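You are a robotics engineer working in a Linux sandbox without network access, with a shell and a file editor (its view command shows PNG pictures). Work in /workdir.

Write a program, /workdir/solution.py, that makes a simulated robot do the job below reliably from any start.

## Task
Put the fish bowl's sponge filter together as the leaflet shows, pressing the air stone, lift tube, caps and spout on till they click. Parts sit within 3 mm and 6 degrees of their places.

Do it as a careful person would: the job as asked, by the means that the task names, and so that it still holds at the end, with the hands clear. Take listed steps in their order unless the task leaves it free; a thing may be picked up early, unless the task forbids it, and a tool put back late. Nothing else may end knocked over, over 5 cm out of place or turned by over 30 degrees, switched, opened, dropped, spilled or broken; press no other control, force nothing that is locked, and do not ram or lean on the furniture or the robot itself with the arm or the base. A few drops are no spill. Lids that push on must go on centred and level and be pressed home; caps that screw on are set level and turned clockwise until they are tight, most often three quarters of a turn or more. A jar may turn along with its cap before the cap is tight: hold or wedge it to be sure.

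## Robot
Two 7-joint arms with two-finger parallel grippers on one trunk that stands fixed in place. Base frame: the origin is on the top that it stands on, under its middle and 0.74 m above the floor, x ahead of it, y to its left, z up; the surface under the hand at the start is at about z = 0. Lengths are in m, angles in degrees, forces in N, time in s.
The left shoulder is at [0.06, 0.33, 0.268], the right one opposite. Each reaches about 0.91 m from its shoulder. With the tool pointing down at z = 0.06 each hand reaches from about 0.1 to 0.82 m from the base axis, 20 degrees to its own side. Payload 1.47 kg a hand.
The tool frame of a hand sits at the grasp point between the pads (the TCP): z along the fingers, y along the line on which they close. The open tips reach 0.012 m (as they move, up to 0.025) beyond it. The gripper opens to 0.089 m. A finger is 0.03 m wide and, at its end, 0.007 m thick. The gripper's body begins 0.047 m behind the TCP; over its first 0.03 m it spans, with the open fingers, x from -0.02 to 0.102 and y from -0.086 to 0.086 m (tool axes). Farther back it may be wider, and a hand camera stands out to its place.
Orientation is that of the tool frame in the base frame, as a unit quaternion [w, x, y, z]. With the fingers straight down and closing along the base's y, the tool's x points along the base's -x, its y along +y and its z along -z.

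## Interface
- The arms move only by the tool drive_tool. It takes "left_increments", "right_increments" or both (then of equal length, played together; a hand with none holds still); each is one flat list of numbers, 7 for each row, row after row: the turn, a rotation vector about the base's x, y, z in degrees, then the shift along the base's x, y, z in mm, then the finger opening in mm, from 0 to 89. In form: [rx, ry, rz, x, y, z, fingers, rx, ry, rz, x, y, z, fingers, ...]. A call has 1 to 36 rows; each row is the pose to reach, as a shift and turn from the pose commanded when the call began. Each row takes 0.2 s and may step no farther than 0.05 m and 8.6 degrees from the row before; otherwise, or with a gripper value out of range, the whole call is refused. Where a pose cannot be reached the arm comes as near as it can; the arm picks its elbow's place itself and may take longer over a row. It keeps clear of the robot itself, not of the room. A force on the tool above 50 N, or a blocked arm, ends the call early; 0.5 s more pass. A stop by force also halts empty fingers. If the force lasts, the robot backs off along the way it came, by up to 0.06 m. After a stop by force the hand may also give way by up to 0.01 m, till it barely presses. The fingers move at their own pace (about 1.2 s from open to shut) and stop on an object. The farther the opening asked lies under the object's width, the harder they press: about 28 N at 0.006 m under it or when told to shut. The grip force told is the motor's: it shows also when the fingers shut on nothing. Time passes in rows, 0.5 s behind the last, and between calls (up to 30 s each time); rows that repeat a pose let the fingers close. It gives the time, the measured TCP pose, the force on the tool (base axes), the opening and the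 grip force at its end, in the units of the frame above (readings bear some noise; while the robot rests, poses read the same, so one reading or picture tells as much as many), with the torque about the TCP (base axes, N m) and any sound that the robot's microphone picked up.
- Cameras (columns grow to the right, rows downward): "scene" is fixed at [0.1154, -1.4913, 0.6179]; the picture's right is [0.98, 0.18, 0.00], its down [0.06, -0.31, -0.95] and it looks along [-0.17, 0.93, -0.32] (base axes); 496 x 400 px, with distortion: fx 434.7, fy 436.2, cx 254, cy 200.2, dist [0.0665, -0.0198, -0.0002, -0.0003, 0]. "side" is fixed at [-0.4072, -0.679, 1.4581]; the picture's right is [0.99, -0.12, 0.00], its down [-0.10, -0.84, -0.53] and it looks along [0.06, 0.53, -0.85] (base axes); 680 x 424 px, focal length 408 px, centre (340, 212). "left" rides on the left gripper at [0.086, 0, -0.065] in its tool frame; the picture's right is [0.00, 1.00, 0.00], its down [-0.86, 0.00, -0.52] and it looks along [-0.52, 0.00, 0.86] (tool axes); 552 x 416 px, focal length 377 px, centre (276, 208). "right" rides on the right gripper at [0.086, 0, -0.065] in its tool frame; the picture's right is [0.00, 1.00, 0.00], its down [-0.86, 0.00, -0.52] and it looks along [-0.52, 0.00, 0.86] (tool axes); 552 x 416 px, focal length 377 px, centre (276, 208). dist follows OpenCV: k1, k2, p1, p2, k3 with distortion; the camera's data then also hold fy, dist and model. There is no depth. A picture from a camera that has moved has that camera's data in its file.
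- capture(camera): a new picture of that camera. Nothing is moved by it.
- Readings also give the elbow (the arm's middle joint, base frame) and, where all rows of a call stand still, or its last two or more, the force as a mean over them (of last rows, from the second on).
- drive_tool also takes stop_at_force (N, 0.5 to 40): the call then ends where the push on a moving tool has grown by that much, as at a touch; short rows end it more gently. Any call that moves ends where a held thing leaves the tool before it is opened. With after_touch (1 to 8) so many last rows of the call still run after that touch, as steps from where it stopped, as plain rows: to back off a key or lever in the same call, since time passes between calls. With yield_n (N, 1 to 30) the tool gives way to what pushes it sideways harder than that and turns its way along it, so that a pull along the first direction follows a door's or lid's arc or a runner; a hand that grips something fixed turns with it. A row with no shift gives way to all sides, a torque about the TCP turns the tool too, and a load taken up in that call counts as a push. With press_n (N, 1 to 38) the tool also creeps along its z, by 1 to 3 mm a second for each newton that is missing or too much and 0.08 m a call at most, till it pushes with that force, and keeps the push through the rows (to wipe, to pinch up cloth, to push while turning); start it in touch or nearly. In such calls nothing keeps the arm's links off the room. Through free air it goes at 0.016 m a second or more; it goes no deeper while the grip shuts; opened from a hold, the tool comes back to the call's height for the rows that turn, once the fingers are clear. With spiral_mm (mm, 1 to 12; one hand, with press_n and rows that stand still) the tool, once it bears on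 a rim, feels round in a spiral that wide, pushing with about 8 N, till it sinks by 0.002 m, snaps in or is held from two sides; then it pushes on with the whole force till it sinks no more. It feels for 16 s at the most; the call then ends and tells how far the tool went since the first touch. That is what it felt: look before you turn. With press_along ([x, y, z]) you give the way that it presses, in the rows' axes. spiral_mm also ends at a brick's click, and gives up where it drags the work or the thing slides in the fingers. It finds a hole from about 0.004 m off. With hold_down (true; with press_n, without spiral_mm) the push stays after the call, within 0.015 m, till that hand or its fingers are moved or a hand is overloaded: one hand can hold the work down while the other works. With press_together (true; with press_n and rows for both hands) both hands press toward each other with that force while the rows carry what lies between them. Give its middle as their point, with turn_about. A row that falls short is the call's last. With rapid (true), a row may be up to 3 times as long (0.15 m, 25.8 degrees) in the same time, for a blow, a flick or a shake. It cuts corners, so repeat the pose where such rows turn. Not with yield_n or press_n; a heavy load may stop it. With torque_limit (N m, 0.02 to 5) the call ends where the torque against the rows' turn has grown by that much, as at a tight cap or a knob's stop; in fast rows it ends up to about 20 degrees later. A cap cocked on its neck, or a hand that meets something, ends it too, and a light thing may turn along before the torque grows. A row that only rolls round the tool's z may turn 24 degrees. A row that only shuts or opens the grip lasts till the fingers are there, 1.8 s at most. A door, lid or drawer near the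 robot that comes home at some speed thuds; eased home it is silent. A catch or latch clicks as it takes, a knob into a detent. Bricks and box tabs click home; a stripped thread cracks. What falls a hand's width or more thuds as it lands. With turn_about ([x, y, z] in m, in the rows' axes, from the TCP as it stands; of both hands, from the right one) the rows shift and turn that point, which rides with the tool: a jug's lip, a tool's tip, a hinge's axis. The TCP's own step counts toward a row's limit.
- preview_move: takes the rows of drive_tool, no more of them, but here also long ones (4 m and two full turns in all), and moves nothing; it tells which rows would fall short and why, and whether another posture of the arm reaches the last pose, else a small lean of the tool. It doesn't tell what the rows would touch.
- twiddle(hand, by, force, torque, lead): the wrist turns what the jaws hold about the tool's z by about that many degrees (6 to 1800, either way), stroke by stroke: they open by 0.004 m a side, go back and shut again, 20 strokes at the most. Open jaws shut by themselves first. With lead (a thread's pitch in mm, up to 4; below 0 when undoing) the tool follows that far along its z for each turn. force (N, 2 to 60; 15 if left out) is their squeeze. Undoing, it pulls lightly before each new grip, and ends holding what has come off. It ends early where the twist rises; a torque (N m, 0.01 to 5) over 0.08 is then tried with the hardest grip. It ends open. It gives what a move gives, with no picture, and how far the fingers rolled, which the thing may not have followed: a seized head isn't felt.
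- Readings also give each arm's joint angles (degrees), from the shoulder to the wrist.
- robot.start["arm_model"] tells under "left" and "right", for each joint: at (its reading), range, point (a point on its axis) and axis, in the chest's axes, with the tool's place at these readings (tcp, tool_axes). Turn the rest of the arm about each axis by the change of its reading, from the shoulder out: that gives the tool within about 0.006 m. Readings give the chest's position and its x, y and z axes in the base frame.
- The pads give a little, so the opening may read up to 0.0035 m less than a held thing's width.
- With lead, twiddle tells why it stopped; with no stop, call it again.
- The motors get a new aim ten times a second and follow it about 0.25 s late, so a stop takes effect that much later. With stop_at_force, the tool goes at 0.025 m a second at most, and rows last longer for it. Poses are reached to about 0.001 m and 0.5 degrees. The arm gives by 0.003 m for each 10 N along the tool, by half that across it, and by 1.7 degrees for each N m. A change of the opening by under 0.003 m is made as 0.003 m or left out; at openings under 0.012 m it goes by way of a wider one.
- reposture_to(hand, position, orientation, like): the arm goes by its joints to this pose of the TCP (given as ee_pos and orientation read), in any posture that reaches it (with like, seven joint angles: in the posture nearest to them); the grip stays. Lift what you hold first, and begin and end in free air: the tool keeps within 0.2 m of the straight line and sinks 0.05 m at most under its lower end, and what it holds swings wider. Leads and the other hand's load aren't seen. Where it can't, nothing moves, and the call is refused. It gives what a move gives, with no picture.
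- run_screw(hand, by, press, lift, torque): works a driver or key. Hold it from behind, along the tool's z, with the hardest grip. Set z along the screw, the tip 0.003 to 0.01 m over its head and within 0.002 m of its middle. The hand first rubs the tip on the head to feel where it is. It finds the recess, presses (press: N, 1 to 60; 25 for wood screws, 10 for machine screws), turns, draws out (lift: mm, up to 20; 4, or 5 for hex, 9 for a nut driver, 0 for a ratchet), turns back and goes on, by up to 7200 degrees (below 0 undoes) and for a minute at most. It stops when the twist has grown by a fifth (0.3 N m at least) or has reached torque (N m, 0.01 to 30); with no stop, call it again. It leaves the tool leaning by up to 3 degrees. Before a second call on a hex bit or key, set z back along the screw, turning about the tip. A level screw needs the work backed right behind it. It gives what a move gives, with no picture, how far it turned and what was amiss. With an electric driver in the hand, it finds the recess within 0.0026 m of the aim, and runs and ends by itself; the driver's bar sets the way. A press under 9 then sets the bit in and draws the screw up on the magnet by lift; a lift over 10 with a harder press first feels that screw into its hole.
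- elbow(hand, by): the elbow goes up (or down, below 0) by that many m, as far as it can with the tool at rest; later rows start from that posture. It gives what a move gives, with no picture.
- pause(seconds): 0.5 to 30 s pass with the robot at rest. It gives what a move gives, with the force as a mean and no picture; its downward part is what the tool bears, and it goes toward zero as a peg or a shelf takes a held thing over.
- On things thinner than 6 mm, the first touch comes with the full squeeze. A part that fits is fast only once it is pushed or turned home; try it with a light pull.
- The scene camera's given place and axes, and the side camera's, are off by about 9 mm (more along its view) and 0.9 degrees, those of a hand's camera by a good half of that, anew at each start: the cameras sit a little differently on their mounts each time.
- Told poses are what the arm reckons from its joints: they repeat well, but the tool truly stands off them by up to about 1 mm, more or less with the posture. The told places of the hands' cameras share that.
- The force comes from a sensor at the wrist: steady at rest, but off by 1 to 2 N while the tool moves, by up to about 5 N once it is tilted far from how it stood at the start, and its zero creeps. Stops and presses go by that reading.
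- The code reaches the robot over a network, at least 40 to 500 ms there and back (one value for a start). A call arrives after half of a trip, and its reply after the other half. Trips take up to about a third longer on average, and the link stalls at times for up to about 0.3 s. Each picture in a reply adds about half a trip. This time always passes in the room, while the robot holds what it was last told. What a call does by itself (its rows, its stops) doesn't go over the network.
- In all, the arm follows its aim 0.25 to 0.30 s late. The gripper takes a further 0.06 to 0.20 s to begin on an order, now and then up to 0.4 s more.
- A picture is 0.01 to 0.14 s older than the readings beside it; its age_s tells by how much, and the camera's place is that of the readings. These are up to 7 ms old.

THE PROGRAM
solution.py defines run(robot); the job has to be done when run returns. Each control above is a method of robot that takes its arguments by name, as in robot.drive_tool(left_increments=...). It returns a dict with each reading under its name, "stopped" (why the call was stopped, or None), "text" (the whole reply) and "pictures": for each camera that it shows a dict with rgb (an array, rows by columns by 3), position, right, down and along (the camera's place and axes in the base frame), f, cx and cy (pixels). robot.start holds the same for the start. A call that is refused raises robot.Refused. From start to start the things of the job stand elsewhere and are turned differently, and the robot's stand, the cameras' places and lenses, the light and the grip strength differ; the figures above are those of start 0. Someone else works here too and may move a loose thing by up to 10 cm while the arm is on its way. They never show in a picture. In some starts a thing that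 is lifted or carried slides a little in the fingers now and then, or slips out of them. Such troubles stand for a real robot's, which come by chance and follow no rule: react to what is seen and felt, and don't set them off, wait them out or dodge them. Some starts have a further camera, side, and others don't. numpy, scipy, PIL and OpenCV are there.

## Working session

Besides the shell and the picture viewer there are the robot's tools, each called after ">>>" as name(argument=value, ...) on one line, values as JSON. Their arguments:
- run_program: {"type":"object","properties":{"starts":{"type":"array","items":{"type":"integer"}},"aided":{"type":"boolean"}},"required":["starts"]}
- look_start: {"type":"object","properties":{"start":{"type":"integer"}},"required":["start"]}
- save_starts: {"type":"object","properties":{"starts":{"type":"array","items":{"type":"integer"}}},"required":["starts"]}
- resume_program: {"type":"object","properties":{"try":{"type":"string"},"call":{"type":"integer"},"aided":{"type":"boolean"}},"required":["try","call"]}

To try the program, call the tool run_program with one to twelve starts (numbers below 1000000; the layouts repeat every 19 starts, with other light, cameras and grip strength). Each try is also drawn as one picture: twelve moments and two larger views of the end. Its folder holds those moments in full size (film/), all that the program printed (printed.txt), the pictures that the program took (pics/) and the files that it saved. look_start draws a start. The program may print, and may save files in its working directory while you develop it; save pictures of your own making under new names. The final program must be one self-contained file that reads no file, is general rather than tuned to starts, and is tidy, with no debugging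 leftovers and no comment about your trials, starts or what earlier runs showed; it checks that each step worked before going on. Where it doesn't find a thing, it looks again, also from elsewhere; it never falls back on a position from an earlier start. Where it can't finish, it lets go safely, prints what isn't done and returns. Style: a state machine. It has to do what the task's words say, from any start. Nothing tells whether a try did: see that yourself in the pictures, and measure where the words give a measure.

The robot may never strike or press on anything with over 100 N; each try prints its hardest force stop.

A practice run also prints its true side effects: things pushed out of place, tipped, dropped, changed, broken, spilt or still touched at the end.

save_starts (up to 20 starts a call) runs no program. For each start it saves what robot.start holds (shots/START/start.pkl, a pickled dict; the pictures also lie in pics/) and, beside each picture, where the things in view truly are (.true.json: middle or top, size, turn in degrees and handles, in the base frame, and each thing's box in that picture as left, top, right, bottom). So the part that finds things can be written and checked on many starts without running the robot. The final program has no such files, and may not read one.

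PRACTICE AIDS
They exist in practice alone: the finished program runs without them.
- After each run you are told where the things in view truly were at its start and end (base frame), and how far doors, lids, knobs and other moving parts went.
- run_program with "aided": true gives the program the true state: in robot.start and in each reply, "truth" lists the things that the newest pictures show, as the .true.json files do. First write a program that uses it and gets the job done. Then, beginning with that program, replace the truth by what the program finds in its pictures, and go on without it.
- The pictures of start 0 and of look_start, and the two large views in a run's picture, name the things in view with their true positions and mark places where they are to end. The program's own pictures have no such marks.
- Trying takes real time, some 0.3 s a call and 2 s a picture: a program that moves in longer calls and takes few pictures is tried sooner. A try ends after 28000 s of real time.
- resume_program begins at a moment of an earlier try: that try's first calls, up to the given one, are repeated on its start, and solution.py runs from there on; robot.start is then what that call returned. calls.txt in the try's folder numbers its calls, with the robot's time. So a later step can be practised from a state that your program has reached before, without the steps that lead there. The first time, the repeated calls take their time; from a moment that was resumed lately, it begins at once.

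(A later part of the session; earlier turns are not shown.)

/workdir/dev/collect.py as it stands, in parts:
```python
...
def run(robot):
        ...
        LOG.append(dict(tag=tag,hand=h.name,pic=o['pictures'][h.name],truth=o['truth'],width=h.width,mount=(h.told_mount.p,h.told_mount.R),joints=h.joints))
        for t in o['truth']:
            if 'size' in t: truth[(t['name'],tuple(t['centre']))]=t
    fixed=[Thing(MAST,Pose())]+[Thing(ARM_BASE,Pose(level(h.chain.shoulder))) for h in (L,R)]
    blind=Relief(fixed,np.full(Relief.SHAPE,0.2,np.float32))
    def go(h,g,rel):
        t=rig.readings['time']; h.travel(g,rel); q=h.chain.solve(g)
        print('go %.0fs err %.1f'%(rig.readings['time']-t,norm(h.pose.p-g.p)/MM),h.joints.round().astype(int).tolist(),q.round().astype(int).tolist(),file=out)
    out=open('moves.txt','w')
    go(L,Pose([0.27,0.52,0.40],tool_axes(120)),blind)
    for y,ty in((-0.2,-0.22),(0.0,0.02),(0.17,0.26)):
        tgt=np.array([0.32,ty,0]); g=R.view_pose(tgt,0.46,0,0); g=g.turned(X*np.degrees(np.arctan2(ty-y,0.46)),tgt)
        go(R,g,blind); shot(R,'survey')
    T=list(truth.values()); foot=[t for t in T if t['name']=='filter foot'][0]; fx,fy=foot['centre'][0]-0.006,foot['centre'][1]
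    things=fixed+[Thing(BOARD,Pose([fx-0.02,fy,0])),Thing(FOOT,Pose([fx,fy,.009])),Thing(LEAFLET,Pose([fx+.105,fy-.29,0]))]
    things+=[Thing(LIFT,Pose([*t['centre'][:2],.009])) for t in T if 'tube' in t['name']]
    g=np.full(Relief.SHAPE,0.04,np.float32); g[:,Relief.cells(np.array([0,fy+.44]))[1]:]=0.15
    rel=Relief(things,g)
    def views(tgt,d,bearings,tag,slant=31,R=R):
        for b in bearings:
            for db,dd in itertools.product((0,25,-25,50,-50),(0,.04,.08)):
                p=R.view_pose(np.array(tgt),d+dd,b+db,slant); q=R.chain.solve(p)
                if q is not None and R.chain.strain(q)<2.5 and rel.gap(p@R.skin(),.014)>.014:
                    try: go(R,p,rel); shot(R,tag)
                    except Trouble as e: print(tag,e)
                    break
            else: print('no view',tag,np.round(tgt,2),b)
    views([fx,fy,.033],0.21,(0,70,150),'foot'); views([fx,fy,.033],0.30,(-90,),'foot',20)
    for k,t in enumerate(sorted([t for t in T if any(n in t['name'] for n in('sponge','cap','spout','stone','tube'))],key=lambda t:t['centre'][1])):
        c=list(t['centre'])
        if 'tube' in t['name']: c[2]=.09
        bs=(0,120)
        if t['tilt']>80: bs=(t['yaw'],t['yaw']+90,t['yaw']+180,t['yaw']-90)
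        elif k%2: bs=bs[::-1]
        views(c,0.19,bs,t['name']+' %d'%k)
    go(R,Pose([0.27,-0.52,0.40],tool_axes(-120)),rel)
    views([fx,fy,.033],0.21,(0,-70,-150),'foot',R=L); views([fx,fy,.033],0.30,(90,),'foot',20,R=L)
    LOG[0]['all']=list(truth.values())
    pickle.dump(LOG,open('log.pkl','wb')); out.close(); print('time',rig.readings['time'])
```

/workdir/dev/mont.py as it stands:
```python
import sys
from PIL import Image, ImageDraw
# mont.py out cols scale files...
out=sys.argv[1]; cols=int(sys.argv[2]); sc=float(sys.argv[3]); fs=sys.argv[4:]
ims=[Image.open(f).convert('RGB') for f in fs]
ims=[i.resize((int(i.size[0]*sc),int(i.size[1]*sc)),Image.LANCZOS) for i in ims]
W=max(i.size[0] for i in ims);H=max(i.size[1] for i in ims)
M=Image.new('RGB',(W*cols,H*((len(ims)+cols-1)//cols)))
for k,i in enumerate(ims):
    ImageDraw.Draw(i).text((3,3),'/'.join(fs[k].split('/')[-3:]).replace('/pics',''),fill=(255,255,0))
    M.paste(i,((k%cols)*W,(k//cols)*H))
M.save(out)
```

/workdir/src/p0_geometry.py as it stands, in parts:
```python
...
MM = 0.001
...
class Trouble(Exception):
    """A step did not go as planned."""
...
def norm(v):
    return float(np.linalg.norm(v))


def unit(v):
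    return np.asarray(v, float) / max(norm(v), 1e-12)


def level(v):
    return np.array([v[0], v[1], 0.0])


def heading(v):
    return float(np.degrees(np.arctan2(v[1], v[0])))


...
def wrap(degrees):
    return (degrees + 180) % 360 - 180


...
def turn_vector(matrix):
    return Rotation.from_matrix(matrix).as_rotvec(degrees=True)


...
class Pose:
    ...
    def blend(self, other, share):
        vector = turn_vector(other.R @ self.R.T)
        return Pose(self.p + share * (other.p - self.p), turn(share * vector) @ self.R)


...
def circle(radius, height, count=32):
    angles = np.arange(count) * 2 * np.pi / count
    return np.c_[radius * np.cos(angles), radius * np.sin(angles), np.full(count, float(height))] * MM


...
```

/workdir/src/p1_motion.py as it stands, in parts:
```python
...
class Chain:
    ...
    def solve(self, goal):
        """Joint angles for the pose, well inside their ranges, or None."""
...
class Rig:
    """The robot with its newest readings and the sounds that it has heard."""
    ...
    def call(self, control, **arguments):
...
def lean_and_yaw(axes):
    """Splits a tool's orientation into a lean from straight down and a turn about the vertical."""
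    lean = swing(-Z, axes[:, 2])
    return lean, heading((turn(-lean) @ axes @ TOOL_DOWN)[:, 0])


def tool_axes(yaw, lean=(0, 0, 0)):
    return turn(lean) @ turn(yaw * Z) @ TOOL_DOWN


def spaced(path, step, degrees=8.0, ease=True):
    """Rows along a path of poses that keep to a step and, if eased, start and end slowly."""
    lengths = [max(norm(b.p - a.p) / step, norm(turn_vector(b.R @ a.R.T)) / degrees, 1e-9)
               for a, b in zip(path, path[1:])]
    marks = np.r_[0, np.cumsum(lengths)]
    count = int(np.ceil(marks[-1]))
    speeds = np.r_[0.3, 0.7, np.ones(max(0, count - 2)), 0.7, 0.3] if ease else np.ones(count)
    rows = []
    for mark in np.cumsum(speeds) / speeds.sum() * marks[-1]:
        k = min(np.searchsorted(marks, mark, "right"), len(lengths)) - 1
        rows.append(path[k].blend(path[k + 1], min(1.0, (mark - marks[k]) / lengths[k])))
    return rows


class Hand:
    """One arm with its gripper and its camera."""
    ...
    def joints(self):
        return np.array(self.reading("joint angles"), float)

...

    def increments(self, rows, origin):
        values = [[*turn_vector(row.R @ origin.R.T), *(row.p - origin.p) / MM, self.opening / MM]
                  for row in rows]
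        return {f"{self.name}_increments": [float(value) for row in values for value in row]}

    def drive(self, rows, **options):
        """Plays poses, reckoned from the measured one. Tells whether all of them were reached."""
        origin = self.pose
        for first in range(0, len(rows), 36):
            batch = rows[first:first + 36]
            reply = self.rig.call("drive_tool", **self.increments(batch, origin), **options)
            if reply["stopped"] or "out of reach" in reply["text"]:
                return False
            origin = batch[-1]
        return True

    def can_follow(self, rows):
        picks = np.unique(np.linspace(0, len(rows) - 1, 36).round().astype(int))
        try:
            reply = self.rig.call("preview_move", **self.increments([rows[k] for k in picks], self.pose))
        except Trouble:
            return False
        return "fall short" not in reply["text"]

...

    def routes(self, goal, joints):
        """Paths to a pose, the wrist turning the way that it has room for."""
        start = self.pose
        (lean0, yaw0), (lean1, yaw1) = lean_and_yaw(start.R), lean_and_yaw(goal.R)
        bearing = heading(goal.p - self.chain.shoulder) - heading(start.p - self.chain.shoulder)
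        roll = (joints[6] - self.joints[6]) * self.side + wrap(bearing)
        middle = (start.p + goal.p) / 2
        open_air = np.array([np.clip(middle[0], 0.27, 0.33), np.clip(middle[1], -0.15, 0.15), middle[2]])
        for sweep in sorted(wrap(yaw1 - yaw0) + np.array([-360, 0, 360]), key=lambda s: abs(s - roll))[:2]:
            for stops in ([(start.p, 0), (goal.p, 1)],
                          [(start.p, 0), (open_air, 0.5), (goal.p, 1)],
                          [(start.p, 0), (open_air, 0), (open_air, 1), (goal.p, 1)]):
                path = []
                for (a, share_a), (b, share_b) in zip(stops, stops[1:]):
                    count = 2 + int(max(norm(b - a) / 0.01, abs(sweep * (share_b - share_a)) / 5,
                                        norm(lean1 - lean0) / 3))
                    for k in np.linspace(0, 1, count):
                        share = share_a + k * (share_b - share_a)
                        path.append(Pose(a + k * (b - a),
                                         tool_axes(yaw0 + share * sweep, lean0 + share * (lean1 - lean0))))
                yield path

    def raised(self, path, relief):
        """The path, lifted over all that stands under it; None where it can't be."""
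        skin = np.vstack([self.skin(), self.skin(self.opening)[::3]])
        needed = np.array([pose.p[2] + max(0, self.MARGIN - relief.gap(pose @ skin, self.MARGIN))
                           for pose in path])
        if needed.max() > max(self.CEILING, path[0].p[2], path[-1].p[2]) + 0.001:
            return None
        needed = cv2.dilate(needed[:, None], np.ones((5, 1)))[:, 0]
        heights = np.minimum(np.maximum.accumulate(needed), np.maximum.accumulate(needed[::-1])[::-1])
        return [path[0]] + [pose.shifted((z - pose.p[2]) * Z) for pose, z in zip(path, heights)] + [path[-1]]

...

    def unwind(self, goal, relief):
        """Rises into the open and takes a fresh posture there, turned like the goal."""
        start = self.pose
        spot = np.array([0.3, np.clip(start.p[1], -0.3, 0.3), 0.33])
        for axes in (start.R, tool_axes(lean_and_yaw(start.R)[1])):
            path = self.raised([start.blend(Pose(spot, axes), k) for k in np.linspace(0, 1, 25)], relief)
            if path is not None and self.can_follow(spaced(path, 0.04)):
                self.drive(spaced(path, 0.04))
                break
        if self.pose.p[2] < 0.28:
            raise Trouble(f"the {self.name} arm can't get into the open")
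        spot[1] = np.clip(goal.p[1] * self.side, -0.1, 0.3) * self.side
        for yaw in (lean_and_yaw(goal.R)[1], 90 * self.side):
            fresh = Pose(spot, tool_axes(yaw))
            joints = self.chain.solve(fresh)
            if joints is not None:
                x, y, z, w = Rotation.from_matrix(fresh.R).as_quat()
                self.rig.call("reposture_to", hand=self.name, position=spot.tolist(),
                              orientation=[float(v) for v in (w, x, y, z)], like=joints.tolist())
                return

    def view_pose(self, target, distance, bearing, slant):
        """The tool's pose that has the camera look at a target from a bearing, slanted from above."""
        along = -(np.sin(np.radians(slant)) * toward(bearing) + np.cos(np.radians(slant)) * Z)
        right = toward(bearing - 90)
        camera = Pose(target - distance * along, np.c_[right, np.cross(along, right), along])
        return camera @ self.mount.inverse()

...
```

>>> run_program(starts=[0,7], aided=true)

```text
start 0: the program ran to its end; ended at 214 s after 130 calls; force stops 0; side effects: none; picture: runs/012_start0/film.png
truly, at the start (base frame, m): strainer tube middle [0.365, 0.13, 0.055], turned -90.0 degrees; coarse filter sponge middle [0.265, 0.26, 0.025], turned -8.0 degrees; fine filter sponge middle [0.435, -0.252, 0.016], turned -29.0 degrees; strainer tube middle [0.305, 0.13, 0.055], turned -90.0 degrees; coarse filter sponge middle [0.19, 0.21, 0.022], turned -113.0 degrees; fine filter sponge middle [0.182, 0.002, 0.02], turned 103.0 degrees; lift tube middle [0.365, -0.08, 0.058], turned -90.0 degrees; filter spout middle [0.169, -0.091, 0.011], turned -115.0 degrees; strainer cap middle [0.328, 0.297, 0.016], turned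 123.0 degrees; strainer cap middle [0.248, -0.149, 0.016], turned -167.0 degrees; filter leaflet middle [0.549, 0.078, 0.133], turned -88.0 degrees; filter foot middle [0.336, 0.025, 0.028], turned -90.0 degrees; candle cup middle [0.39, 0.345, 0.026], turned -90.0 degrees; beige work board middle [0.31, 0.025, 0.014], turned -90.0 degrees; candle cup middle [0.31, 0.345, 0.026], turned -90.0 degrees; drip dish middle [0.4, 0.42, 0.016], turned -90.0 degrees
truly, at the end (base frame, m): strainer tube middle [0.365, 0.13, 0.055], turned -90.0 degrees; coarse filter sponge middle [0.265, 0.26, 0.025], turned -8.0 degrees; fine filter sponge middle [0.435, -0.252, 0.016], turned -29.0 degrees; strainer tube middle [0.305, 0.13, 0.055], turned -90.0 degrees; coarse filter sponge middle [0.19, 0.21, 0.022], turned -113.0 degrees; fine filter sponge middle [0.182, 0.002, 0.02], turned 103.0 degrees; air stone middle [0.258, -0.104, 0.014], turned 6.0 degrees; lift tube middle [0.365, -0.08, 0.058], turned -90.0 degrees; filter spout middle [0.169, -0.091, 0.011], turned -115.0 degrees; strainer cap middle [0.328, 0.297, 0.016], turned 123.0 degrees; strainer cap middle [0.248, -0.149, 0.016], turned -167.0 degrees; filter foot middle [0.336, 0.025, 0.028], turned -90.0 degrees; beige work board middle [0.31, 0.025, 0.014], turned -90.0 degrees; filter leaflet middle [0.549, 0.078, 0.133], turned -88.0 degrees; candle cup middle [0.31, 0.345, 0.026], turned -90.0 degrees; candle cup middle [0.39, 0.345, 0.026], turned -90.0 degrees
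time 213.2

start 7: the program crashed; ended at 22 s after 29 calls; force stops 0; side effects: none; picture: runs/012_start7/film.png
truly, at the start (base frame, m): strainer tube middle [0.415, 0.23, 0.055], turned -90.0 degrees; coarse filter sponge middle [0.227, 0.361, 0.02], turned 95.0 degrees; fine filter sponge middle [0.369, -0.131, 0.025], turned -118.0 degrees; strainer tube middle [0.355, 0.23, 0.055], turned -90.0 degrees; coarse filter sponge middle [0.369, 0.35, 0.025], turned 95.0 degrees; fine filter sponge middle [0.231, 0.191, 0.02], turned 26.0 degrees; air stone middle [0.485, 0.283, 0.005], turned -65.0 degrees; lift tube middle [0.415, 0.02, 0.058], turned -90.0 degrees; filter spout middle [0.219, -0.093, 0.011], turned -92.0 degrees; strainer cap middle [0.3, 0.107, 0.016], turned 86.0 degrees; strainer cap middle [0.468, 0.35, 0.016], turned -158.0 degrees; candle cup middle [0.44, 0.445, 0.026], turned -90.0 degrees; candle cup middle [0.36, 0.445, 0.026], turned -90.0 degrees; filter foot middle [0.386, 0.125, 0.028], turned -90.0 degrees; drip dish middle [0.45, 0.52, 0.016], turned -90.0 degrees; drip dish middle [0.365, 0.52, 0.016], turned -90.0 degrees
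truly, at the end (base frame, m): strainer tube middle [0.415, 0.23, 0.055], turned -90.0 degrees; coarse filter sponge middle [0.227, 0.361, 0.02], turned 95.0 degrees; fine filter sponge middle [0.369, -0.131, 0.025], turned -118.0 degrees; strainer tube middle [0.355, 0.23, 0.055], turned -90.0 degrees; coarse filter sponge middle [0.369, 0.35, 0.025], turned 95.0 degrees; fine filter sponge middle [0.231, 0.191, 0.02], turned 26.0 degrees; air stone middle [0.485, 0.283, 0.005], turned -65.0 degrees; lift tube middle [0.415, 0.02, 0.058], turned -90.0 degrees; filter spout middle [0.219, -0.093, 0.011], turned -92.0 degrees; strainer cap middle [0.3, 0.107, 0.016], turned 86.0 degrees; strainer cap middle [0.468, 0.35, 0.016], turned -158.0 degrees; filter foot middle [0.386, 0.125, 0.028], turned -90.0 degrees; beige work board middle [0.36, 0.125, 0.014], turned -90.0 degrees; cream candle middle [0.27, 0.598, 0.059], turned -90.0 degrees; green candle middle [0.27, 0.643, 0.059], turned -90.0 degrees; filter leaflet middle [0.595, 0.125, 0.133], turned -90.0 degrees
Traceback (most recent call last):
  File "solution.py", line 597, in run
    go(R,g,blind); shot(R,'survey')
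    ~~^^^^^^^^^^^
  File "solution.py", line 591, in go
    t=rig.readings['time']; h.travel(g,rel); q=h.chain.solve(g)
                            ~~~~~~~~^^^^^^^
  File "solution.py", line 536, in travel
    raise Trouble(f"the {self.name} arm finds no way there")
<run_path>.Trouble: the right arm finds no way there
```

```bash
cd /workdir; cat runs/013_start7/moves.txt
```

```text
cat: runs/013_start7/moves.txt: No such file or directory
```

```bash
cd /workdir; cat runs/012_start7/moves.txt; cut -c1-260 runs/012_start7/calls.txt | tail -22; cat runs/012_start0/moves.txt
```

```text
go 5s err 0.2 [-170, -86, 25, 110, 49, 146, 175] [-42, -35, 0, 120, 0, 95, -102]
go 6s err 0.4 [3, -76, 23, 151, 13, 73, 14] [54, -65, 0, 149, -26, 79, 54]
go 6s err 0.9 [51, -29, 16, 130, -22, 65, 74] [72, -27, 0, 129, -31, 69, 81]
8 10.9 s capture
9 11.1 s preview_move
10 12.5 s drive_tool
11 14.7 s reposture_to
12 14.8 s preview_move
13 17.1 s drive_tool
14 17.2 s capture
15 17.3 s preview_move
16 17.4 s preview_move
17 17.5 s preview_move
18 17.6 s preview_move
19 17.7 s preview_move
20 17.8 s preview_move
21 17.9 s preview_move
22 19.4 s drive_tool
23 20.9 s reposture_to
24 21.0 s preview_move
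25 21.1 s preview_move
26 21.2 s preview_move
27 21.3 s preview_move
28 21.4 s preview_move
29 21.6 s preview_move
go 5s err 0.3 [-4, -40, -23, 119, -14, 98, -84] [-42, -35, 0, 120, 0, 95, -102]
go 6s err 0.2 [28, -68, 13, 151, -8, 72, 36] [54, -65, 0, 149, -27, 79, 55]
go 4s err 0.5 [21, -38, 38, 130, -2, 61, 58] [72, -27, 0, 128, -31, 69, 82]
go 4s err 0.8 [10, 8, 72, 101, -41, 66, 98] [77, 3, 0, 102, -32, 62, 92]
go 4s err 1.0 [-3, 6, 55, 127, -7, 50, 56] [51, 4, 0, 126, 0, 50, 51]
go 4s err 0.8 [-10, 11, 66, 125, -13, 51, -6] [54, 5, 0, 125, 0, 50, -16]
go 5s err 0.6 [-29, 19, 88, 129, -24, 53, -76] [55, 1, 0, 130, 0, 49, -95]
go 7s err 0.4 [-23, 58, 106, 112, -53, 102, -175] [54, -2, 0, 117, -7, 74, 146]
go 12s err 0.7 [13, -5, -2, 142, 0, 42, 36] [11, -5, 0, 143, 0, 42, 36]
go 6s err 0.4 [23, -7, -10, 145, -2, 42, -106] [13, -7, 0, 145, 0, 42, -107]
go 4s err 0.6 [40, -33, 7, 167, 6, 46, -78] [46, -32, 0, 167, 0, 46, -74]
go 6s err 0.7 [16, -35, 30, 165, 22, 48, 26] [43, -31, 0, 166, 0, 45, 43]
go 3s err 0.7 [15, -24, 35, 158, 19, 44, 27] [48, -21, 0, 159, 0, 42, 42]
go 5s err 0.8 [33, -22, 19, 159, 10, 43, -53] [50, -21, 0, 159, 0, 42, -46]
go 5s err 0.6 [47, -25, 3, 162, 2, 43, -137] [50, -25, 0, 162, 0, 43, -136]
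go 6s err 0.6 [125, -82, -71, 154, -69, 91, -175] [47, -24, 0, 161, 0, 43, 131]
go 14s err 0.9 [50, -35, 17, 168, 14, 47, 144] [64, -34, 0, 168, 0, 46, 154]
go 4s err 0.6 [61, -32, 3, 167, 2, 45, 86] [63, -31, 0, 167, 0, 45, 89]
go 5s err 0.7 [79, -30, -16, 165, -11, 44, 9] [66, -29, 0, 165, 0, 44, 1]
go 6s err 0.9 [98, -39, -35, 167, -27, 50, -92] [68, -33, 0, 168, 0, 45, -113]
go 7s err 0.9 [60, -11, -21, 134, -4, 56, 42] [39, -10, 0, 135, 0, 55, 39]
go 6s err 0.2 [77, -14, -35, 136, -9, 56, -71] [41, -12, 0, 136, 0, 55, -79]
go 4s err 1.1 [86, -12, -15, 149, -5, 42, -45] [71, -11, 0, 149, 0, 42, -49]
go 6s err 0.6 [71, -11, -3, 149, -1, 43, 69] [68, -11, 0, 149, 0, 43, 69]
go 4s err 0.5 [67, 19, -13, 99, 4, 62, 53] [56, 19, 0, 100, 0, 62, 56]
go 6s err 0.8 [53, 18, 6, 100, -2, 62, -61] [57, 18, 0, 100, 0, 61, -62]
go 3s err 0.6 [55, 13, 8, 108, -2, 59, -56] [63, 13, 0, 108, 0, 59, -57]
go 6s err 0.6 [66, 13, -5, 108, 1, 59, 60] [61, 13, 0, 108, 0, 60, 61]
go 4s err 0.6 [77, 23, -2, 104, 1, 52, 75] [75, 23, 0, 104, 0, 52, 76]
go 5s err 0.6 [66, 25, 13, 102, -7, 53, -13] [77, 25, 0, 103, 0, 53, -18]
go 3s err 0.9 [60, 38, 16, 82, -11, 61, -42] [72, 37, 0, 83, 0, 60, -48]
go 6s err 0.5 [75, 37, -7, 83, 4, 61, 68] [70, 37, 0, 83, 0, 61, 70]
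go 3s err 1.5 [69, 52, -6, 59, 5, 70, 64] [66, 52, 0, 59, 0, 70, 66]
go 6s err 0.2 [61, 53, 12, 58, -10, 70, -48] [68, 52, 0, 58, 0, 69, -52]
go 7s err 0.2 [20, -48, -33, 118, -25, 104, -70] [-42, -35, 0, 120, 0, 95, -102]
go 5s err 0.9 [-16, -6, 62, 134, 8, 49, 40] [46, -3, 0, 135, 0, 48, 46]
go 4s err 1.1 [-8, -4, 57, 134, 5, 49, -24] [50, -2, 0, 134, 0, 48, -21]
go 5s err 0.6 [1, -10, 50, 138, 10, 49, -106] [51, -6, 0, 138, 0, 49, -99]
go 8s err 0.5 [148, -63, -67, 119, -55, 106, -175] [50, -9, 0, 125, -8, 73, 142]
```

```bash
cd /workdir; cat > dev/t1.py <<'E'
def camera_pose(picture):
    u, _, v = np.linalg.svd(np.array([picture[key] for key in ("right", "down", "along")], float).T)
    return Pose(picture["position"], u @ v)
def run(robot):
    rig=Rig(robot); R=Hand(rig,'right'); L=Hand(rig,'left')
    print(L.joints,R.joints)
    p=R.pose
    rows=[Pose(p.p,tool_axes(y)) for y in np.linspace(0,-280,36)[1:]]
    if R.joints[6]>0: rows=[Pose(p.p,tool_axes(y)) for y in np.linspace(0,280,36)[1:]]
    inc=R.increments(rows,p)
    try: print(robot.preview_move(**inc)['text'][:400])
    except Exception as e: print('ref',e)
    a=np.array(inc['right_increments']).reshape(-1,7)
    for k in range(1,len(a)):
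        if norm(a[k,:3]-a[k-1,:3])>180: a[k,:3]-=360*unit(a[k,:3])
    print(a[-1])
    try: print(robot.preview_move(right_increments=a.ravel().tolist())['text'][:400])
    except Exception as e: print('ref',e)
    try: print(robot.drive_tool(right_increments=a.ravel().tolist())['right_joint angles'])
    except Exception as e: print('ref',e)
E
cat src/p0_geometry.py src/p1_motion.py dev/t1.py > solution.py
```

```text
(no output)
```

>>> run_program(starts=[7])

```text
start 7: the program ran to its end; ended at 8 s after 3 calls; force stops 0; side effects: none; picture: runs/013_start7/film.png
truly, at the start (base frame, m): strainer tube middle [0.415, 0.23, 0.055], turned -90.0 degrees; coarse filter sponge middle [0.227, 0.361, 0.02], turned 95.0 degrees; fine filter sponge middle [0.369, -0.131, 0.025], turned -118.0 degrees; strainer tube middle [0.355, 0.23, 0.055], turned -90.0 degrees; coarse filter sponge middle [0.369, 0.35, 0.025], turned 95.0 degrees; fine filter sponge middle [0.231, 0.191, 0.02], turned 26.0 degrees; air stone middle [0.485, 0.283, 0.005], turned -65.0 degrees; lift tube middle [0.415, 0.02, 0.058], turned -90.0 degrees; filter spout middle [0.219, -0.093, 0.011], turned -92.0 degrees; strainer cap middle [0.3, 0.107, 0.016], turned 86.0 degrees; strainer cap middle [0.468, 0.35, 0.016], turned -158.0 degrees; candle cup middle [0.44, 0.445, 0.026], turned -90.0 degrees; candle cup middle [0.36, 0.445, 0.026], turned -90.0 degrees; filter foot middle [0.386, 0.125, 0.028], turned -90.0 degrees; drip dish middle [0.45, 0.52, 0.016], turned -90.0 degrees; drip dish middle [0.365, 0.52, 0.016], turned -90.0 degrees
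truly, at the end (base frame, m): strainer tube middle [0.415, 0.23, 0.055], turned -90.0 degrees; coarse filter sponge middle [0.227, 0.361, 0.02], turned 95.0 degrees; fine filter sponge middle [0.369, -0.131, 0.025], turned -118.0 degrees; strainer tube middle [0.355, 0.23, 0.055], turned -90.0 degrees; coarse filter sponge middle [0.369, 0.35, 0.025], turned 95.0 degrees; fine filter sponge middle [0.231, 0.191, 0.02], turned 26.0 degrees; air stone middle [0.485, 0.283, 0.005], turned -65.0 degrees; lift tube middle [0.415, 0.02, 0.058], turned -90.0 degrees; filter spout middle [0.219, -0.093, 0.011], turned -92.0 degrees; strainer cap middle [0.3, 0.107, 0.016], turned 86.0 degrees; strainer cap middle [0.468, 0.35, 0.016], turned -158.0 degrees; candle cup middle [0.44, 0.445, 0.026], turned -90.0 degrees; candle cup middle [0.36, 0.445, 0.026], turned -90.0 degrees; filter foot middle [0.386, 0.125, 0.028], turned -90.0 degrees; drip dish middle [0.45, 0.52, 0.016], turned -90.0 degrees; drip dish middle [0.365, 0.52, 0.016], turned -90.0 degrees
[-64.3 -23.7  37.5 116.3  14.3  83.1 149. ] [  37.    -7.7    4.2  111.8    0.6   75.9 -139. ]
right hand would fall short: row 23, 24, 25, 26, 27, 28, 29, 30, 31, 32, 33 (row 23: joint 1, 7 at its end (1 is at the shoulder); short by 0.001 m and 81.0 degrees; another posture of the arm reaches the last pose)
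[   0.            0.         -280.11459152    0.            0.
    0.           88.        ]
every row is in reach
[18.5, -8.4, 21.4, 112.0, 3.1, 75.6, 139.1]
```

```bash
cd /workdir; python3 - <<'E'
s=open('src/p1_motion.py').read()
a=s.index("    def increments(self"); b=s.index("    def can_follow(")
s=s[:a]+'''    def increments(self, rows, origin):
        """Rows in the robot's form; their turns run on past half a circle."""
        values, last = [], np.zeros(3)
        for row in rows:
            vector = turn_vector(row.R @ origin.R.T)
            last = min(vector, vector - 360 * unit(vector), key=lambda v: norm(v - last))
            values += [*last, *(row.p - origin.p) / MM, self.opening / MM]
        return {f"{self.name}_increments": [float(value) for value in values]}

    def drive(self, rows, **options):
        """Plays poses, reckoned from the measured one. Tells whether all of them were reached."""
        origin = self.pose
        while rows:
            batch = list(itertools.takewhile(lambda row: norm(turn_vector(row.R @ origin.R.T)) < 150, rows[:36]))
            reply = self.rig.call("drive_tool", **self.increments(batch, origin), **options)
            if reply["stopped"] or "out of reach" in reply["text"]:
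                return False
            origin, rows = batch[-1], rows[len(batch):]
        return True

'''+s[b:]
a=s.index("        for sweep in sorted("); b=s.index("    def raised(")
s=s[:a]+'''        sweep = roll + wrap(yaw1 - yaw0 - roll)
        for stops in ([(start.p, 0), (goal.p, 1)],
                      [(start.p, 0), (open_air, 0.5), (goal.p, 1)],
                      [(start.p, 0), (open_air, 0), (open_air, 1), (goal.p, 1)]):
            path = []
            for (a, share_a), (b, share_b) in zip(stops, stops[1:]):
                count = 2 + int(max(norm(b - a) / 0.01, abs(sweep * (share_b - share_a)) / 5,
                                    norm(lean1 - lean0) / 3))
                for k in np.linspace(0, 1, count):
                    share = share_a + k * (share_b - share_a)
                    path.append(Pose(a + k * (b - a),
                                     tool_axes(yaw0 + share * sweep, lean0 + share * (lean1 - lean0))))
            yield path

'''+s[b:]
s=s.replace("def spaced(path, step, degrees=8.0,","def spaced(path, step, degrees=7.5,")
s=s.replace('''        return "fall short" not in reply["text"]''','''        self.note = reply["text"]
        return "fall short" not in reply["text"]''')
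open('src/p1_motion.py','w').write(s)
s=open('dev/collect.py').read()
s=s.replace("def run(robot):","""_cf=Hand.can_follow
def cf(self,rows):
    ok=_cf(self,rows)
    if not ok: print('PREVIEW',self.name,rows[-1].p.round(2),self.note[self.note.find('('):][:150],file=OUT,flush=True)
    return ok
Hand.can_follow=cf
def run(robot):
    global OUT""").replace("out=open(","OUT=out=open(")
open('dev/collect.py','w').write(s)
E
cat src/p0_geometry.py src/p1_motion.py dev/collect.py > solution.py
```

```text
(no output)
```

>>> run_program(starts=[7,15], aided=true)

```text
start 7: the program crashed; ended at 124 s after 87 calls; force stops 0; side effects: none; picture: runs/014_start7/film.png
truly, at the start (base frame, m): strainer tube middle [0.415, 0.23, 0.055], turned -90.0 degrees; coarse filter sponge middle [0.227, 0.361, 0.02], turned 95.0 degrees; fine filter sponge middle [0.369, -0.131, 0.025], turned -118.0 degrees; strainer tube middle [0.355, 0.23, 0.055], turned -90.0 degrees; coarse filter sponge middle [0.369, 0.35, 0.025], turned 95.0 degrees; fine filter sponge middle [0.231, 0.191, 0.02], turned 26.0 degrees; air stone middle [0.485, 0.283, 0.005], turned -65.0 degrees; lift tube middle [0.415, 0.02, 0.058], turned -90.0 degrees; filter spout middle [0.219, -0.093, 0.011], turned -92.0 degrees; strainer cap middle [0.3, 0.107, 0.016], turned 86.0 degrees; strainer cap middle [0.468, 0.35, 0.016], turned -158.0 degrees; candle cup middle [0.44, 0.445, 0.026], turned -90.0 degrees; candle cup middle [0.36, 0.445, 0.026], turned -90.0 degrees; filter foot middle [0.386, 0.125, 0.028], turned -90.0 degrees; drip dish middle [0.45, 0.52, 0.016], turned -90.0 degrees; drip dish middle [0.365, 0.52, 0.016], turned -90.0 degrees
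truly, at the end (base frame, m): strainer tube middle [0.415, 0.23, 0.055], turned -90.0 degrees; coarse filter sponge middle [0.227, 0.361, 0.02], turned 95.0 degrees; fine filter sponge middle [0.369, -0.131, 0.025], turned -118.0 degrees; strainer tube middle [0.355, 0.23, 0.055], turned -90.0 degrees; coarse filter sponge middle [0.369, 0.35, 0.025], turned 95.0 degrees; fine filter sponge middle [0.231, 0.191, 0.02], turned 26.0 degrees; air stone middle [0.485, 0.283, 0.005], turned -65.0 degrees; lift tube middle [0.415, 0.02, 0.058], turned -90.0 degrees; filter spout middle [0.219, -0.093, 0.011], turned -92.0 degrees; strainer cap middle [0.3, 0.107, 0.016], turned 86.0 degrees; strainer cap middle [0.468, 0.35, 0.016], turned -158.0 degrees; candle cup middle [0.28, 0.445, 0.026], turned -90.0 degrees; candle cup middle [0.36, 0.445, 0.026], turned -90.0 degrees; drip dish middle [0.28, 0.52, 0.016], turned -90.0 degrees; drip dish middle [0.365, 0.52, 0.016], turned -90.0 degrees; cream candle middle [0.27, 0.598, 0.059], turned -90.0 degrees
no view air stone 7 [0.48 0.28 0.  ] -65.0
no view air stone 7 [0.48 0.28 0.  ] 25.0
no view air stone 7 [0.48 0.28 0.  ] 115.0
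no view air stone 7 [0.48 0.28 0.  ] -155.0
no view coarse filter sponge 8 [0.37 0.35 0.02] 0
no view coarse filter sponge 8 [0.37 0.35 0.02] 120
no view strainer cap 9 [0.47 0.35 0.02] 120
no view strainer cap 9 [0.47 0.35 0.02] 0
Traceback (most recent call last):
  File "solution.py", line 632, in run
    go(R,Pose([0.27,-0.52,0.40],tool_axes(-120)),rel)
    ~~^^^^^^^^^^^^^^^^^^^^^^^^^^^^^^^^^^^^^^^^^^^^^^^
  File "solution.py", line 603, in go
    t=rig.readings['time']; h.travel(g,rel); q=h.chain.solve(g)
                            ~~~~~~~~^^^^^^^
  File "solution.py", line 540, in travel
    self.unwind(goal, relief)
    ~~~~~~~~~~~^^^^^^^^^^^^^^
  File "solution.py", line 560, in unwind
    raise Trouble(f"the {self.name} arm can't get into the open")
<run_path>.Trouble: the right arm can't get into the open

start 15: the program crashed; ended at 137 s after 102 calls; force stops 0; side effects: none; picture: runs/014_start15/film.png
truly, at the start (base frame, m): strainer tube middle [0.315, 0.03, 0.055], turned -90.0 degrees; coarse filter sponge middle [0.162, 0.152, 0.025], turned 173.0 degrees; fine filter sponge middle [0.354, -0.311, 0.025], turned 148.0 degrees; strainer tube middle [0.255, 0.03, 0.055], turned -90.0 degrees; coarse filter sponge middle [0.142, -0.159, 0.022], turned 2.0 degrees; fine filter sponge middle [0.222, -0.184, 0.025], turned 41.0 degrees; air stone middle [0.348, 0.141, 0.014], turned -9.0 degrees; lift tube middle [0.315, -0.18, 0.058], turned -90.0 degrees; filter spout middle [0.127, -0.033, 0.015], turned -86.0 degrees; strainer cap middle [0.2, 0.072, 0.016], turned 82.0 degrees; strainer cap middle [0.175, 0.013, 0.016], turned -25.0 degrees; filter leaflet middle [0.495, -0.075, 0.133], turned -90.0 degrees;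 candle cup middle [0.34, 0.245, 0.026], turned -90.0 degrees; filter foot middle [0.286, -0.075, 0.028], turned -90.0 degrees; candle cup middle [0.26, 0.245, 0.026], turned -90.0 degrees; beige work board middle [0.26, -0.075, 0.014], turned -90.0 degrees
truly, at the end (base frame, m): strainer tube middle [0.315, 0.03, 0.055], turned -90.0 degrees; coarse filter sponge middle [0.162, 0.152, 0.025], turned 173.0 degrees; fine filter sponge middle [0.354, -0.311, 0.025], turned 148.0 degrees; strainer tube middle [0.255, 0.03, 0.055], turned -90.0 degrees; coarse filter sponge middle [0.142, -0.159, 0.022], turned 2.0 degrees; fine filter sponge middle [0.222, -0.184, 0.025], turned 41.0 degrees; air stone middle [0.348, 0.141, 0.014], turned -9.0 degrees; lift tube middle [0.315, -0.18, 0.058], turned -90.0 degrees; filter spout middle [0.127, -0.033, 0.015], turned -86.0 degrees; strainer cap middle [0.2, 0.072, 0.016], turned 82.0 degrees; strainer cap middle [0.175, 0.013, 0.016], turned -25.0 degrees; candle cup middle [0.18, 0.245, 0.026], turned -90.0 degrees; candle cup middle [0.26, 0.245, 0.026], turned -90.0 degrees; drip dish middle [0.18, 0.32, 0.016], turned -90.0 degrees; drip dish middle [0.265, 0.32, 0.016], turned -90.0 degrees; candle cup middle [0.34, 0.245, 0.026], turned -90.0 degrees
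no view filter spout 4 [ 0.13 -0.03  0.02] 120
Traceback (most recent call last):
  File "solution.py", line 632, in run
    go(R,Pose([0.27,-0.52,0.40],tool_axes(-120)),rel)
    ~~^^^^^^^^^^^^^^^^^^^^^^^^^^^^^^^^^^^^^^^^^^^^^^^
  File "solution.py", line 603, in go
    t=rig.readings['time']; h.travel(g,rel); q=h.chain.solve(g)
                            ~~~~~~~~^^^^^^^
  File "solution.py", line 540, in travel
    self.unwind(goal, relief)
    ~~~~~~~~~~~^^^^^^^^^^^^^^
  File "solution.py", line 560, in unwind
    raise Trouble(f"the {self.name} arm can't get into the open")
<run_path>.Trouble: the right arm can't get into the open
```

```bash
cd /workdir; grep -h PREV runs/014_start*/moves.txt; head -12 runs/014_start7/moves.txt; cat runs/014_start*/moves.txt | grep -E "1[3-7][0-9]\]" 
```

```text
PREVIEW right [ 0.27 -0.52  0.4 ] (row 1: the arm would meet the other arm; short by 0.01 m and 0.0 degrees; another posture of the arm reaches the last pose)
PREVIEW right [ 0.27 -0.52  0.4 ] (row 1: the arm would meet the other arm; short by 0.01 m and 0.0 degrees; another posture of the arm reaches the last pose)
PREVIEW right [0.3  0.16 0.33] (row 1: the arm would meet the other arm; short by 0.011 m and 0.0 degrees; another posture of the arm reaches the last pose)
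PREVIEW right [0.3  0.16 0.33] (row 1: the arm would meet the other arm; short by 0.011 m and 0.0 degrees; another posture of the arm reaches the last pose)
PREVIEW right [0.3  0.3  0.33] (row 4: the arm is stretched; short by 0.012 m and 0.0 degrees; no clear posture reaches the last pose from here; it does with the tool turned by [30.
PREVIEW right [0.3  0.3  0.33] (row 4: the arm is stretched; short by 0.012 m and 0.0 degrees; no clear posture reaches the last pose from here; it does with the tool turned by [30.
go 9s err 0.5 [-14, -38, -17, 120, -10, 97, -89] [-42, -35, 0, 120, 0, 95, -102]
go 7s err 0.7 [3, -76, 23, 151, 13, 73, 14] [54, -65, 0, 149, -26, 79, 54]
go 6s err 0.7 [51, -29, 16, 129, -21, 65, 74] [72, -27, 0, 129, -31, 69, 81]
go 2s err 0.5 [49, 3, 29, 102, -34, 62, 93] [77, 2, 0, 102, -32, 61, 92]
go 3s err 0.4 [37, 24, 19, 100, -9, 57, 59] [53, 23, 0, 100, 0, 57, 53]
go 4s err 0.6 [30, 28, 30, 97, -16, 60, -4] [55, 24, 0, 98, 0, 58, -15]
go 4s err 0.4 [18, 28, 45, 103, -22, 59, -78] [57, 20, 0, 104, 0, 56, -93]
go 9s err 1.0 [48, 20, 9, 89, -9, 81, 149] [56, 19, 0, 90, -6, 80, 147]
go 4s err 0.4 [32, -8, 0, 145, 0, 44, 32] [32, -9, 0, 145, 0, 43, 32]
go 5s err 1.1 [42, -10, -8, 147, -2, 43, -85] [34, -10, 0, 147, 0, 43, -86]
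go 8s err 1.1 [23, -33, 36, 164, 26, 48, 128] [55, -28, 0, 165, 0, 44, 147]
go 4s err 0.9 [37, -26, 20, 162, 12, 43, 48] [54, -25, 0, 162, 0, 42, 56]
go 9s err 0.7 [24, -26, 23, 138, 2, 74, 134] [51, -23, 0, 137, -7, 75, 143]
go 10s err 0.5 [47, 22, 13, 108, -6, 50, 161] [58, 21, 0, 109, 0, 50, 157]
go 9s err 1.0 [48, 20, 9, 89, -9, 81, 149] [56, 19, 0, 90, -6, 80, 147]
go 8s err 1.1 [23, -33, 36, 164, 26, 48, 128] [55, -28, 0, 165, 0, 44, 147]
```

```bash
cd /workdir; python3 - <<'E'
import json,numpy as np
c=json.load(open('start0/pics/000_side.json'))
R=np.array([c['right'],c['down'],c['along']]).T; p=np.array(c['position'])
for uv,z in(((356,57),0),((510,50),0),((300,145),-.74),((440,405),0),((655,375),0)):
    d=R@np.r_[(np.array(uv)-[c['cx'],c['cy']])/c['f'],1]; print(uv,(p+d*(z-p[2])/d[2]).round(2))
E
python3 dev/mont.py pics/a.png 4 0.6 $(ls shots/{1,2,3,5,7,9,12,13,15,16,17,18}/pics/000_side.png 2>/dev/null | head -8)
```

```text
(356, 57) [-0.09  1.23  0.  ]
(510, 50) [0.78 1.19 0.  ]
(300, 145) [-0.46  1.29 -0.74]
(440, 405) [-0.06 -0.55  0.  ]
(655, 375) [ 0.68 -0.54  0.  ]
```

View /workdir/pics/a.png

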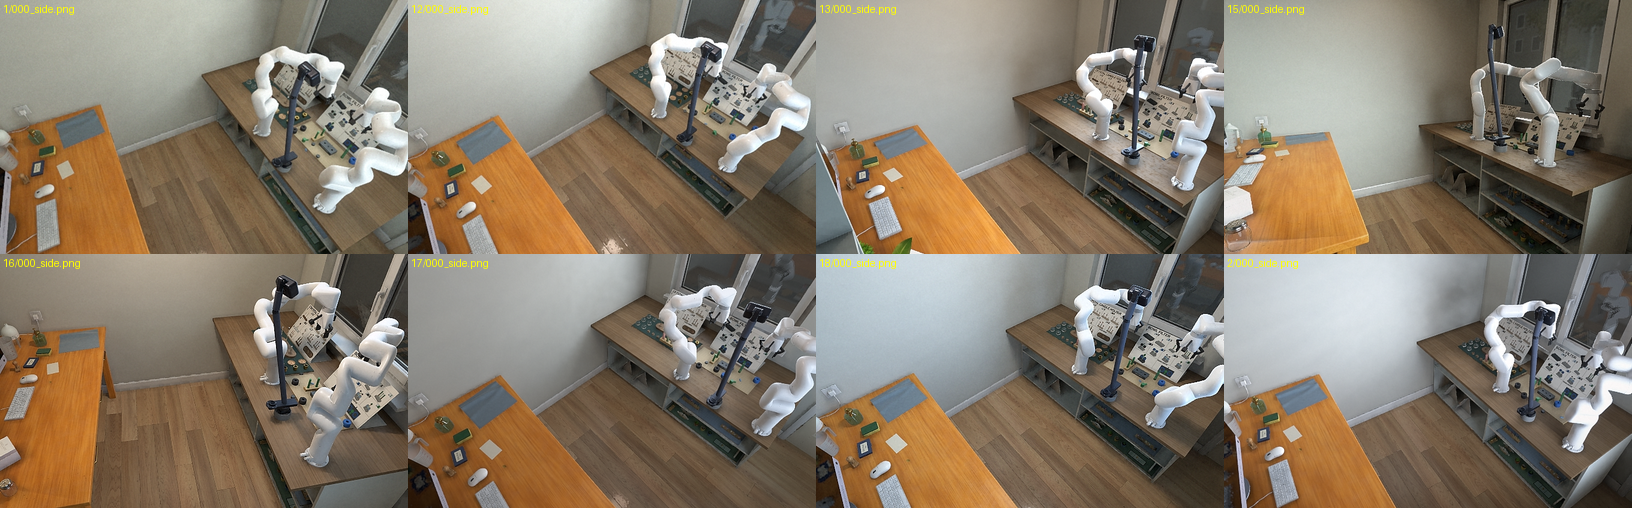

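```bash
cd /workdir; python3 - <<'E'
s=open('src/p1_motion.py').read()
a=s.index("    def routes("); b=s.index("    def raised(")
s=s[:a]+'''    def between(self, a, b, share):
        """A point on the way from a to b: straight, or round the arm's own base if that is near."""
        base = level(self.chain.shoulder)
        point = a + share * (b - a)
        least = min(0.36, (1 - share) * norm(level(a) - base) + share * norm(level(b) - base))
        return point + unit(level(point) - base) * max(0, least - norm(level(point) - base))

    def routes(self, goal, joints):
        """Paths to a pose, the wrist turning the way that it has room for."""
        start = self.pose
        (lean0, yaw0), (lean1, yaw1) = lean_and_yaw(start.R), lean_and_yaw(goal.R)
        bearing = heading(goal.p - self.chain.shoulder) - heading(start.p - self.chain.shoulder)
        roll = (joints[6] - self.joints[6]) * self.side + wrap(bearing)
        sweep = roll + wrap(yaw1 - yaw0 - roll)
        middle = (start.p + goal.p) / 2
        open_air = np.array([0.3, np.clip(middle[1] * self.side, -0.1, 0.1) * self.side, middle[2]])
        for stops in ([(start.p, 0), (goal.p, 1)],
                      [(start.p, 0), (open_air, 0.5), (goal.p, 1)],
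                      [(start.p, 0), (open_air, 0), (open_air, 1), (goal.p, 1)]):
            path = []
            for (a, share_a), (b, share_b) in zip(stops, stops[1:]):
                count = 2 + int(max(norm(b - a) / 0.01, abs(sweep * (share_b - share_a)) / 5,
                                    norm(lean1 - lean0) / 3))
                for k in np.linspace(0, 1, count):
                    share = share_a + k * (share_b - share_a)
                    path.append(Pose(self.between(a, b, k),
                                     tool_axes(yaw0 + share * sweep, lean0 + share * (lean1 - lean0))))
            yield path

'''+s[b:]
a=s.index("    def unwind("); b=s.index("    def view_pose(")
s=s[:a]+'''    def unwind(self, goal, relief):
        """Rises into the open and takes a fresh posture there, turned like the goal."""
        start = self.pose
        spot = np.array([0.3, 0.08 * self.side, 0.33])
        for axes, height in itertools.product((start.R, tool_axes(lean_and_yaw(start.R)[1])), (0.33, start.p[2])):
            turned = [start.blend(Pose(level(spot) + height * Z, axes), k) for k in np.linspace(0, 1, 30)]
            path = self.raised([Pose(self.between(start.p, turned[-1].p, k / 29), pose.R)
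                                for k, pose in enumerate(turned)] + [Pose(spot, axes)], relief)
            if path is not None and self.can_follow(spaced(path, 0.04)):
                self.drive(spaced(path, 0.04))
                break
        if self.pose.p[2] < 0.28:
            raise Trouble(f"the {self.name} arm can't get into the open")
        for yaw in (lean_and_yaw(goal.R)[1], 90 * self.side):
            fresh = Pose(spot, tool_axes(yaw))
            joints = self.chain.solve(fresh)
            if joints is not None:
                x, y, z, w = Rotation.from_matrix(fresh.R).as_quat()
                self.rig.call("reposture_to", hand=self.name, position=spot.tolist(),
                              orientation=[float(v) for v in (w, x, y, z)], like=joints.tolist())
                return

    @property
    def parking(self):
        return Pose(level(self.chain.shoulder) + [0.08, 0.39 * self.side, 0.34], tool_axes(-120 * self.side))

'''+s[b:]
open('src/p1_motion.py','w').write(s)
s=open('dev/collect.py').read()
s=s.replace("Pose([0.27,0.52,0.40],tool_axes(120))","L.parking").replace("Pose([0.27,-0.52,0.40],tool_axes(-120))","R.parking")
s=s.replace("def views(tgt,d,bearings,tag,slant=31,R=R):","def views(tgt,d,bearings,tag,slant=31,R=R):\n        missed=False").replace("else: print('no view',tag,np.round(tgt,2),b)","else: missed=True\n        return missed")
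s=s.replace("    for k,t in enumerate(","    later=[]\n    for k,t in enumerate(").replace("        views(c,0.19,bs,t['name']+' %d'%k)","        if norm(level(c)-level(R.chain.shoulder))>.66 or views(c,0.19,bs,t['name']+' %d'%k): later.append((c,0.19,bs,t['name']+' %d'%k))")
s=s.replace("    LOG[0]['all']","    for a in later: views(*a,R=L)\n    LOG[0]['all']")
open('dev/collect.py','w').write(s)
E
cat src/p0_geometry.py src/p1_motion.py dev/collect.py > solution.py
```

```text
(no output)
```

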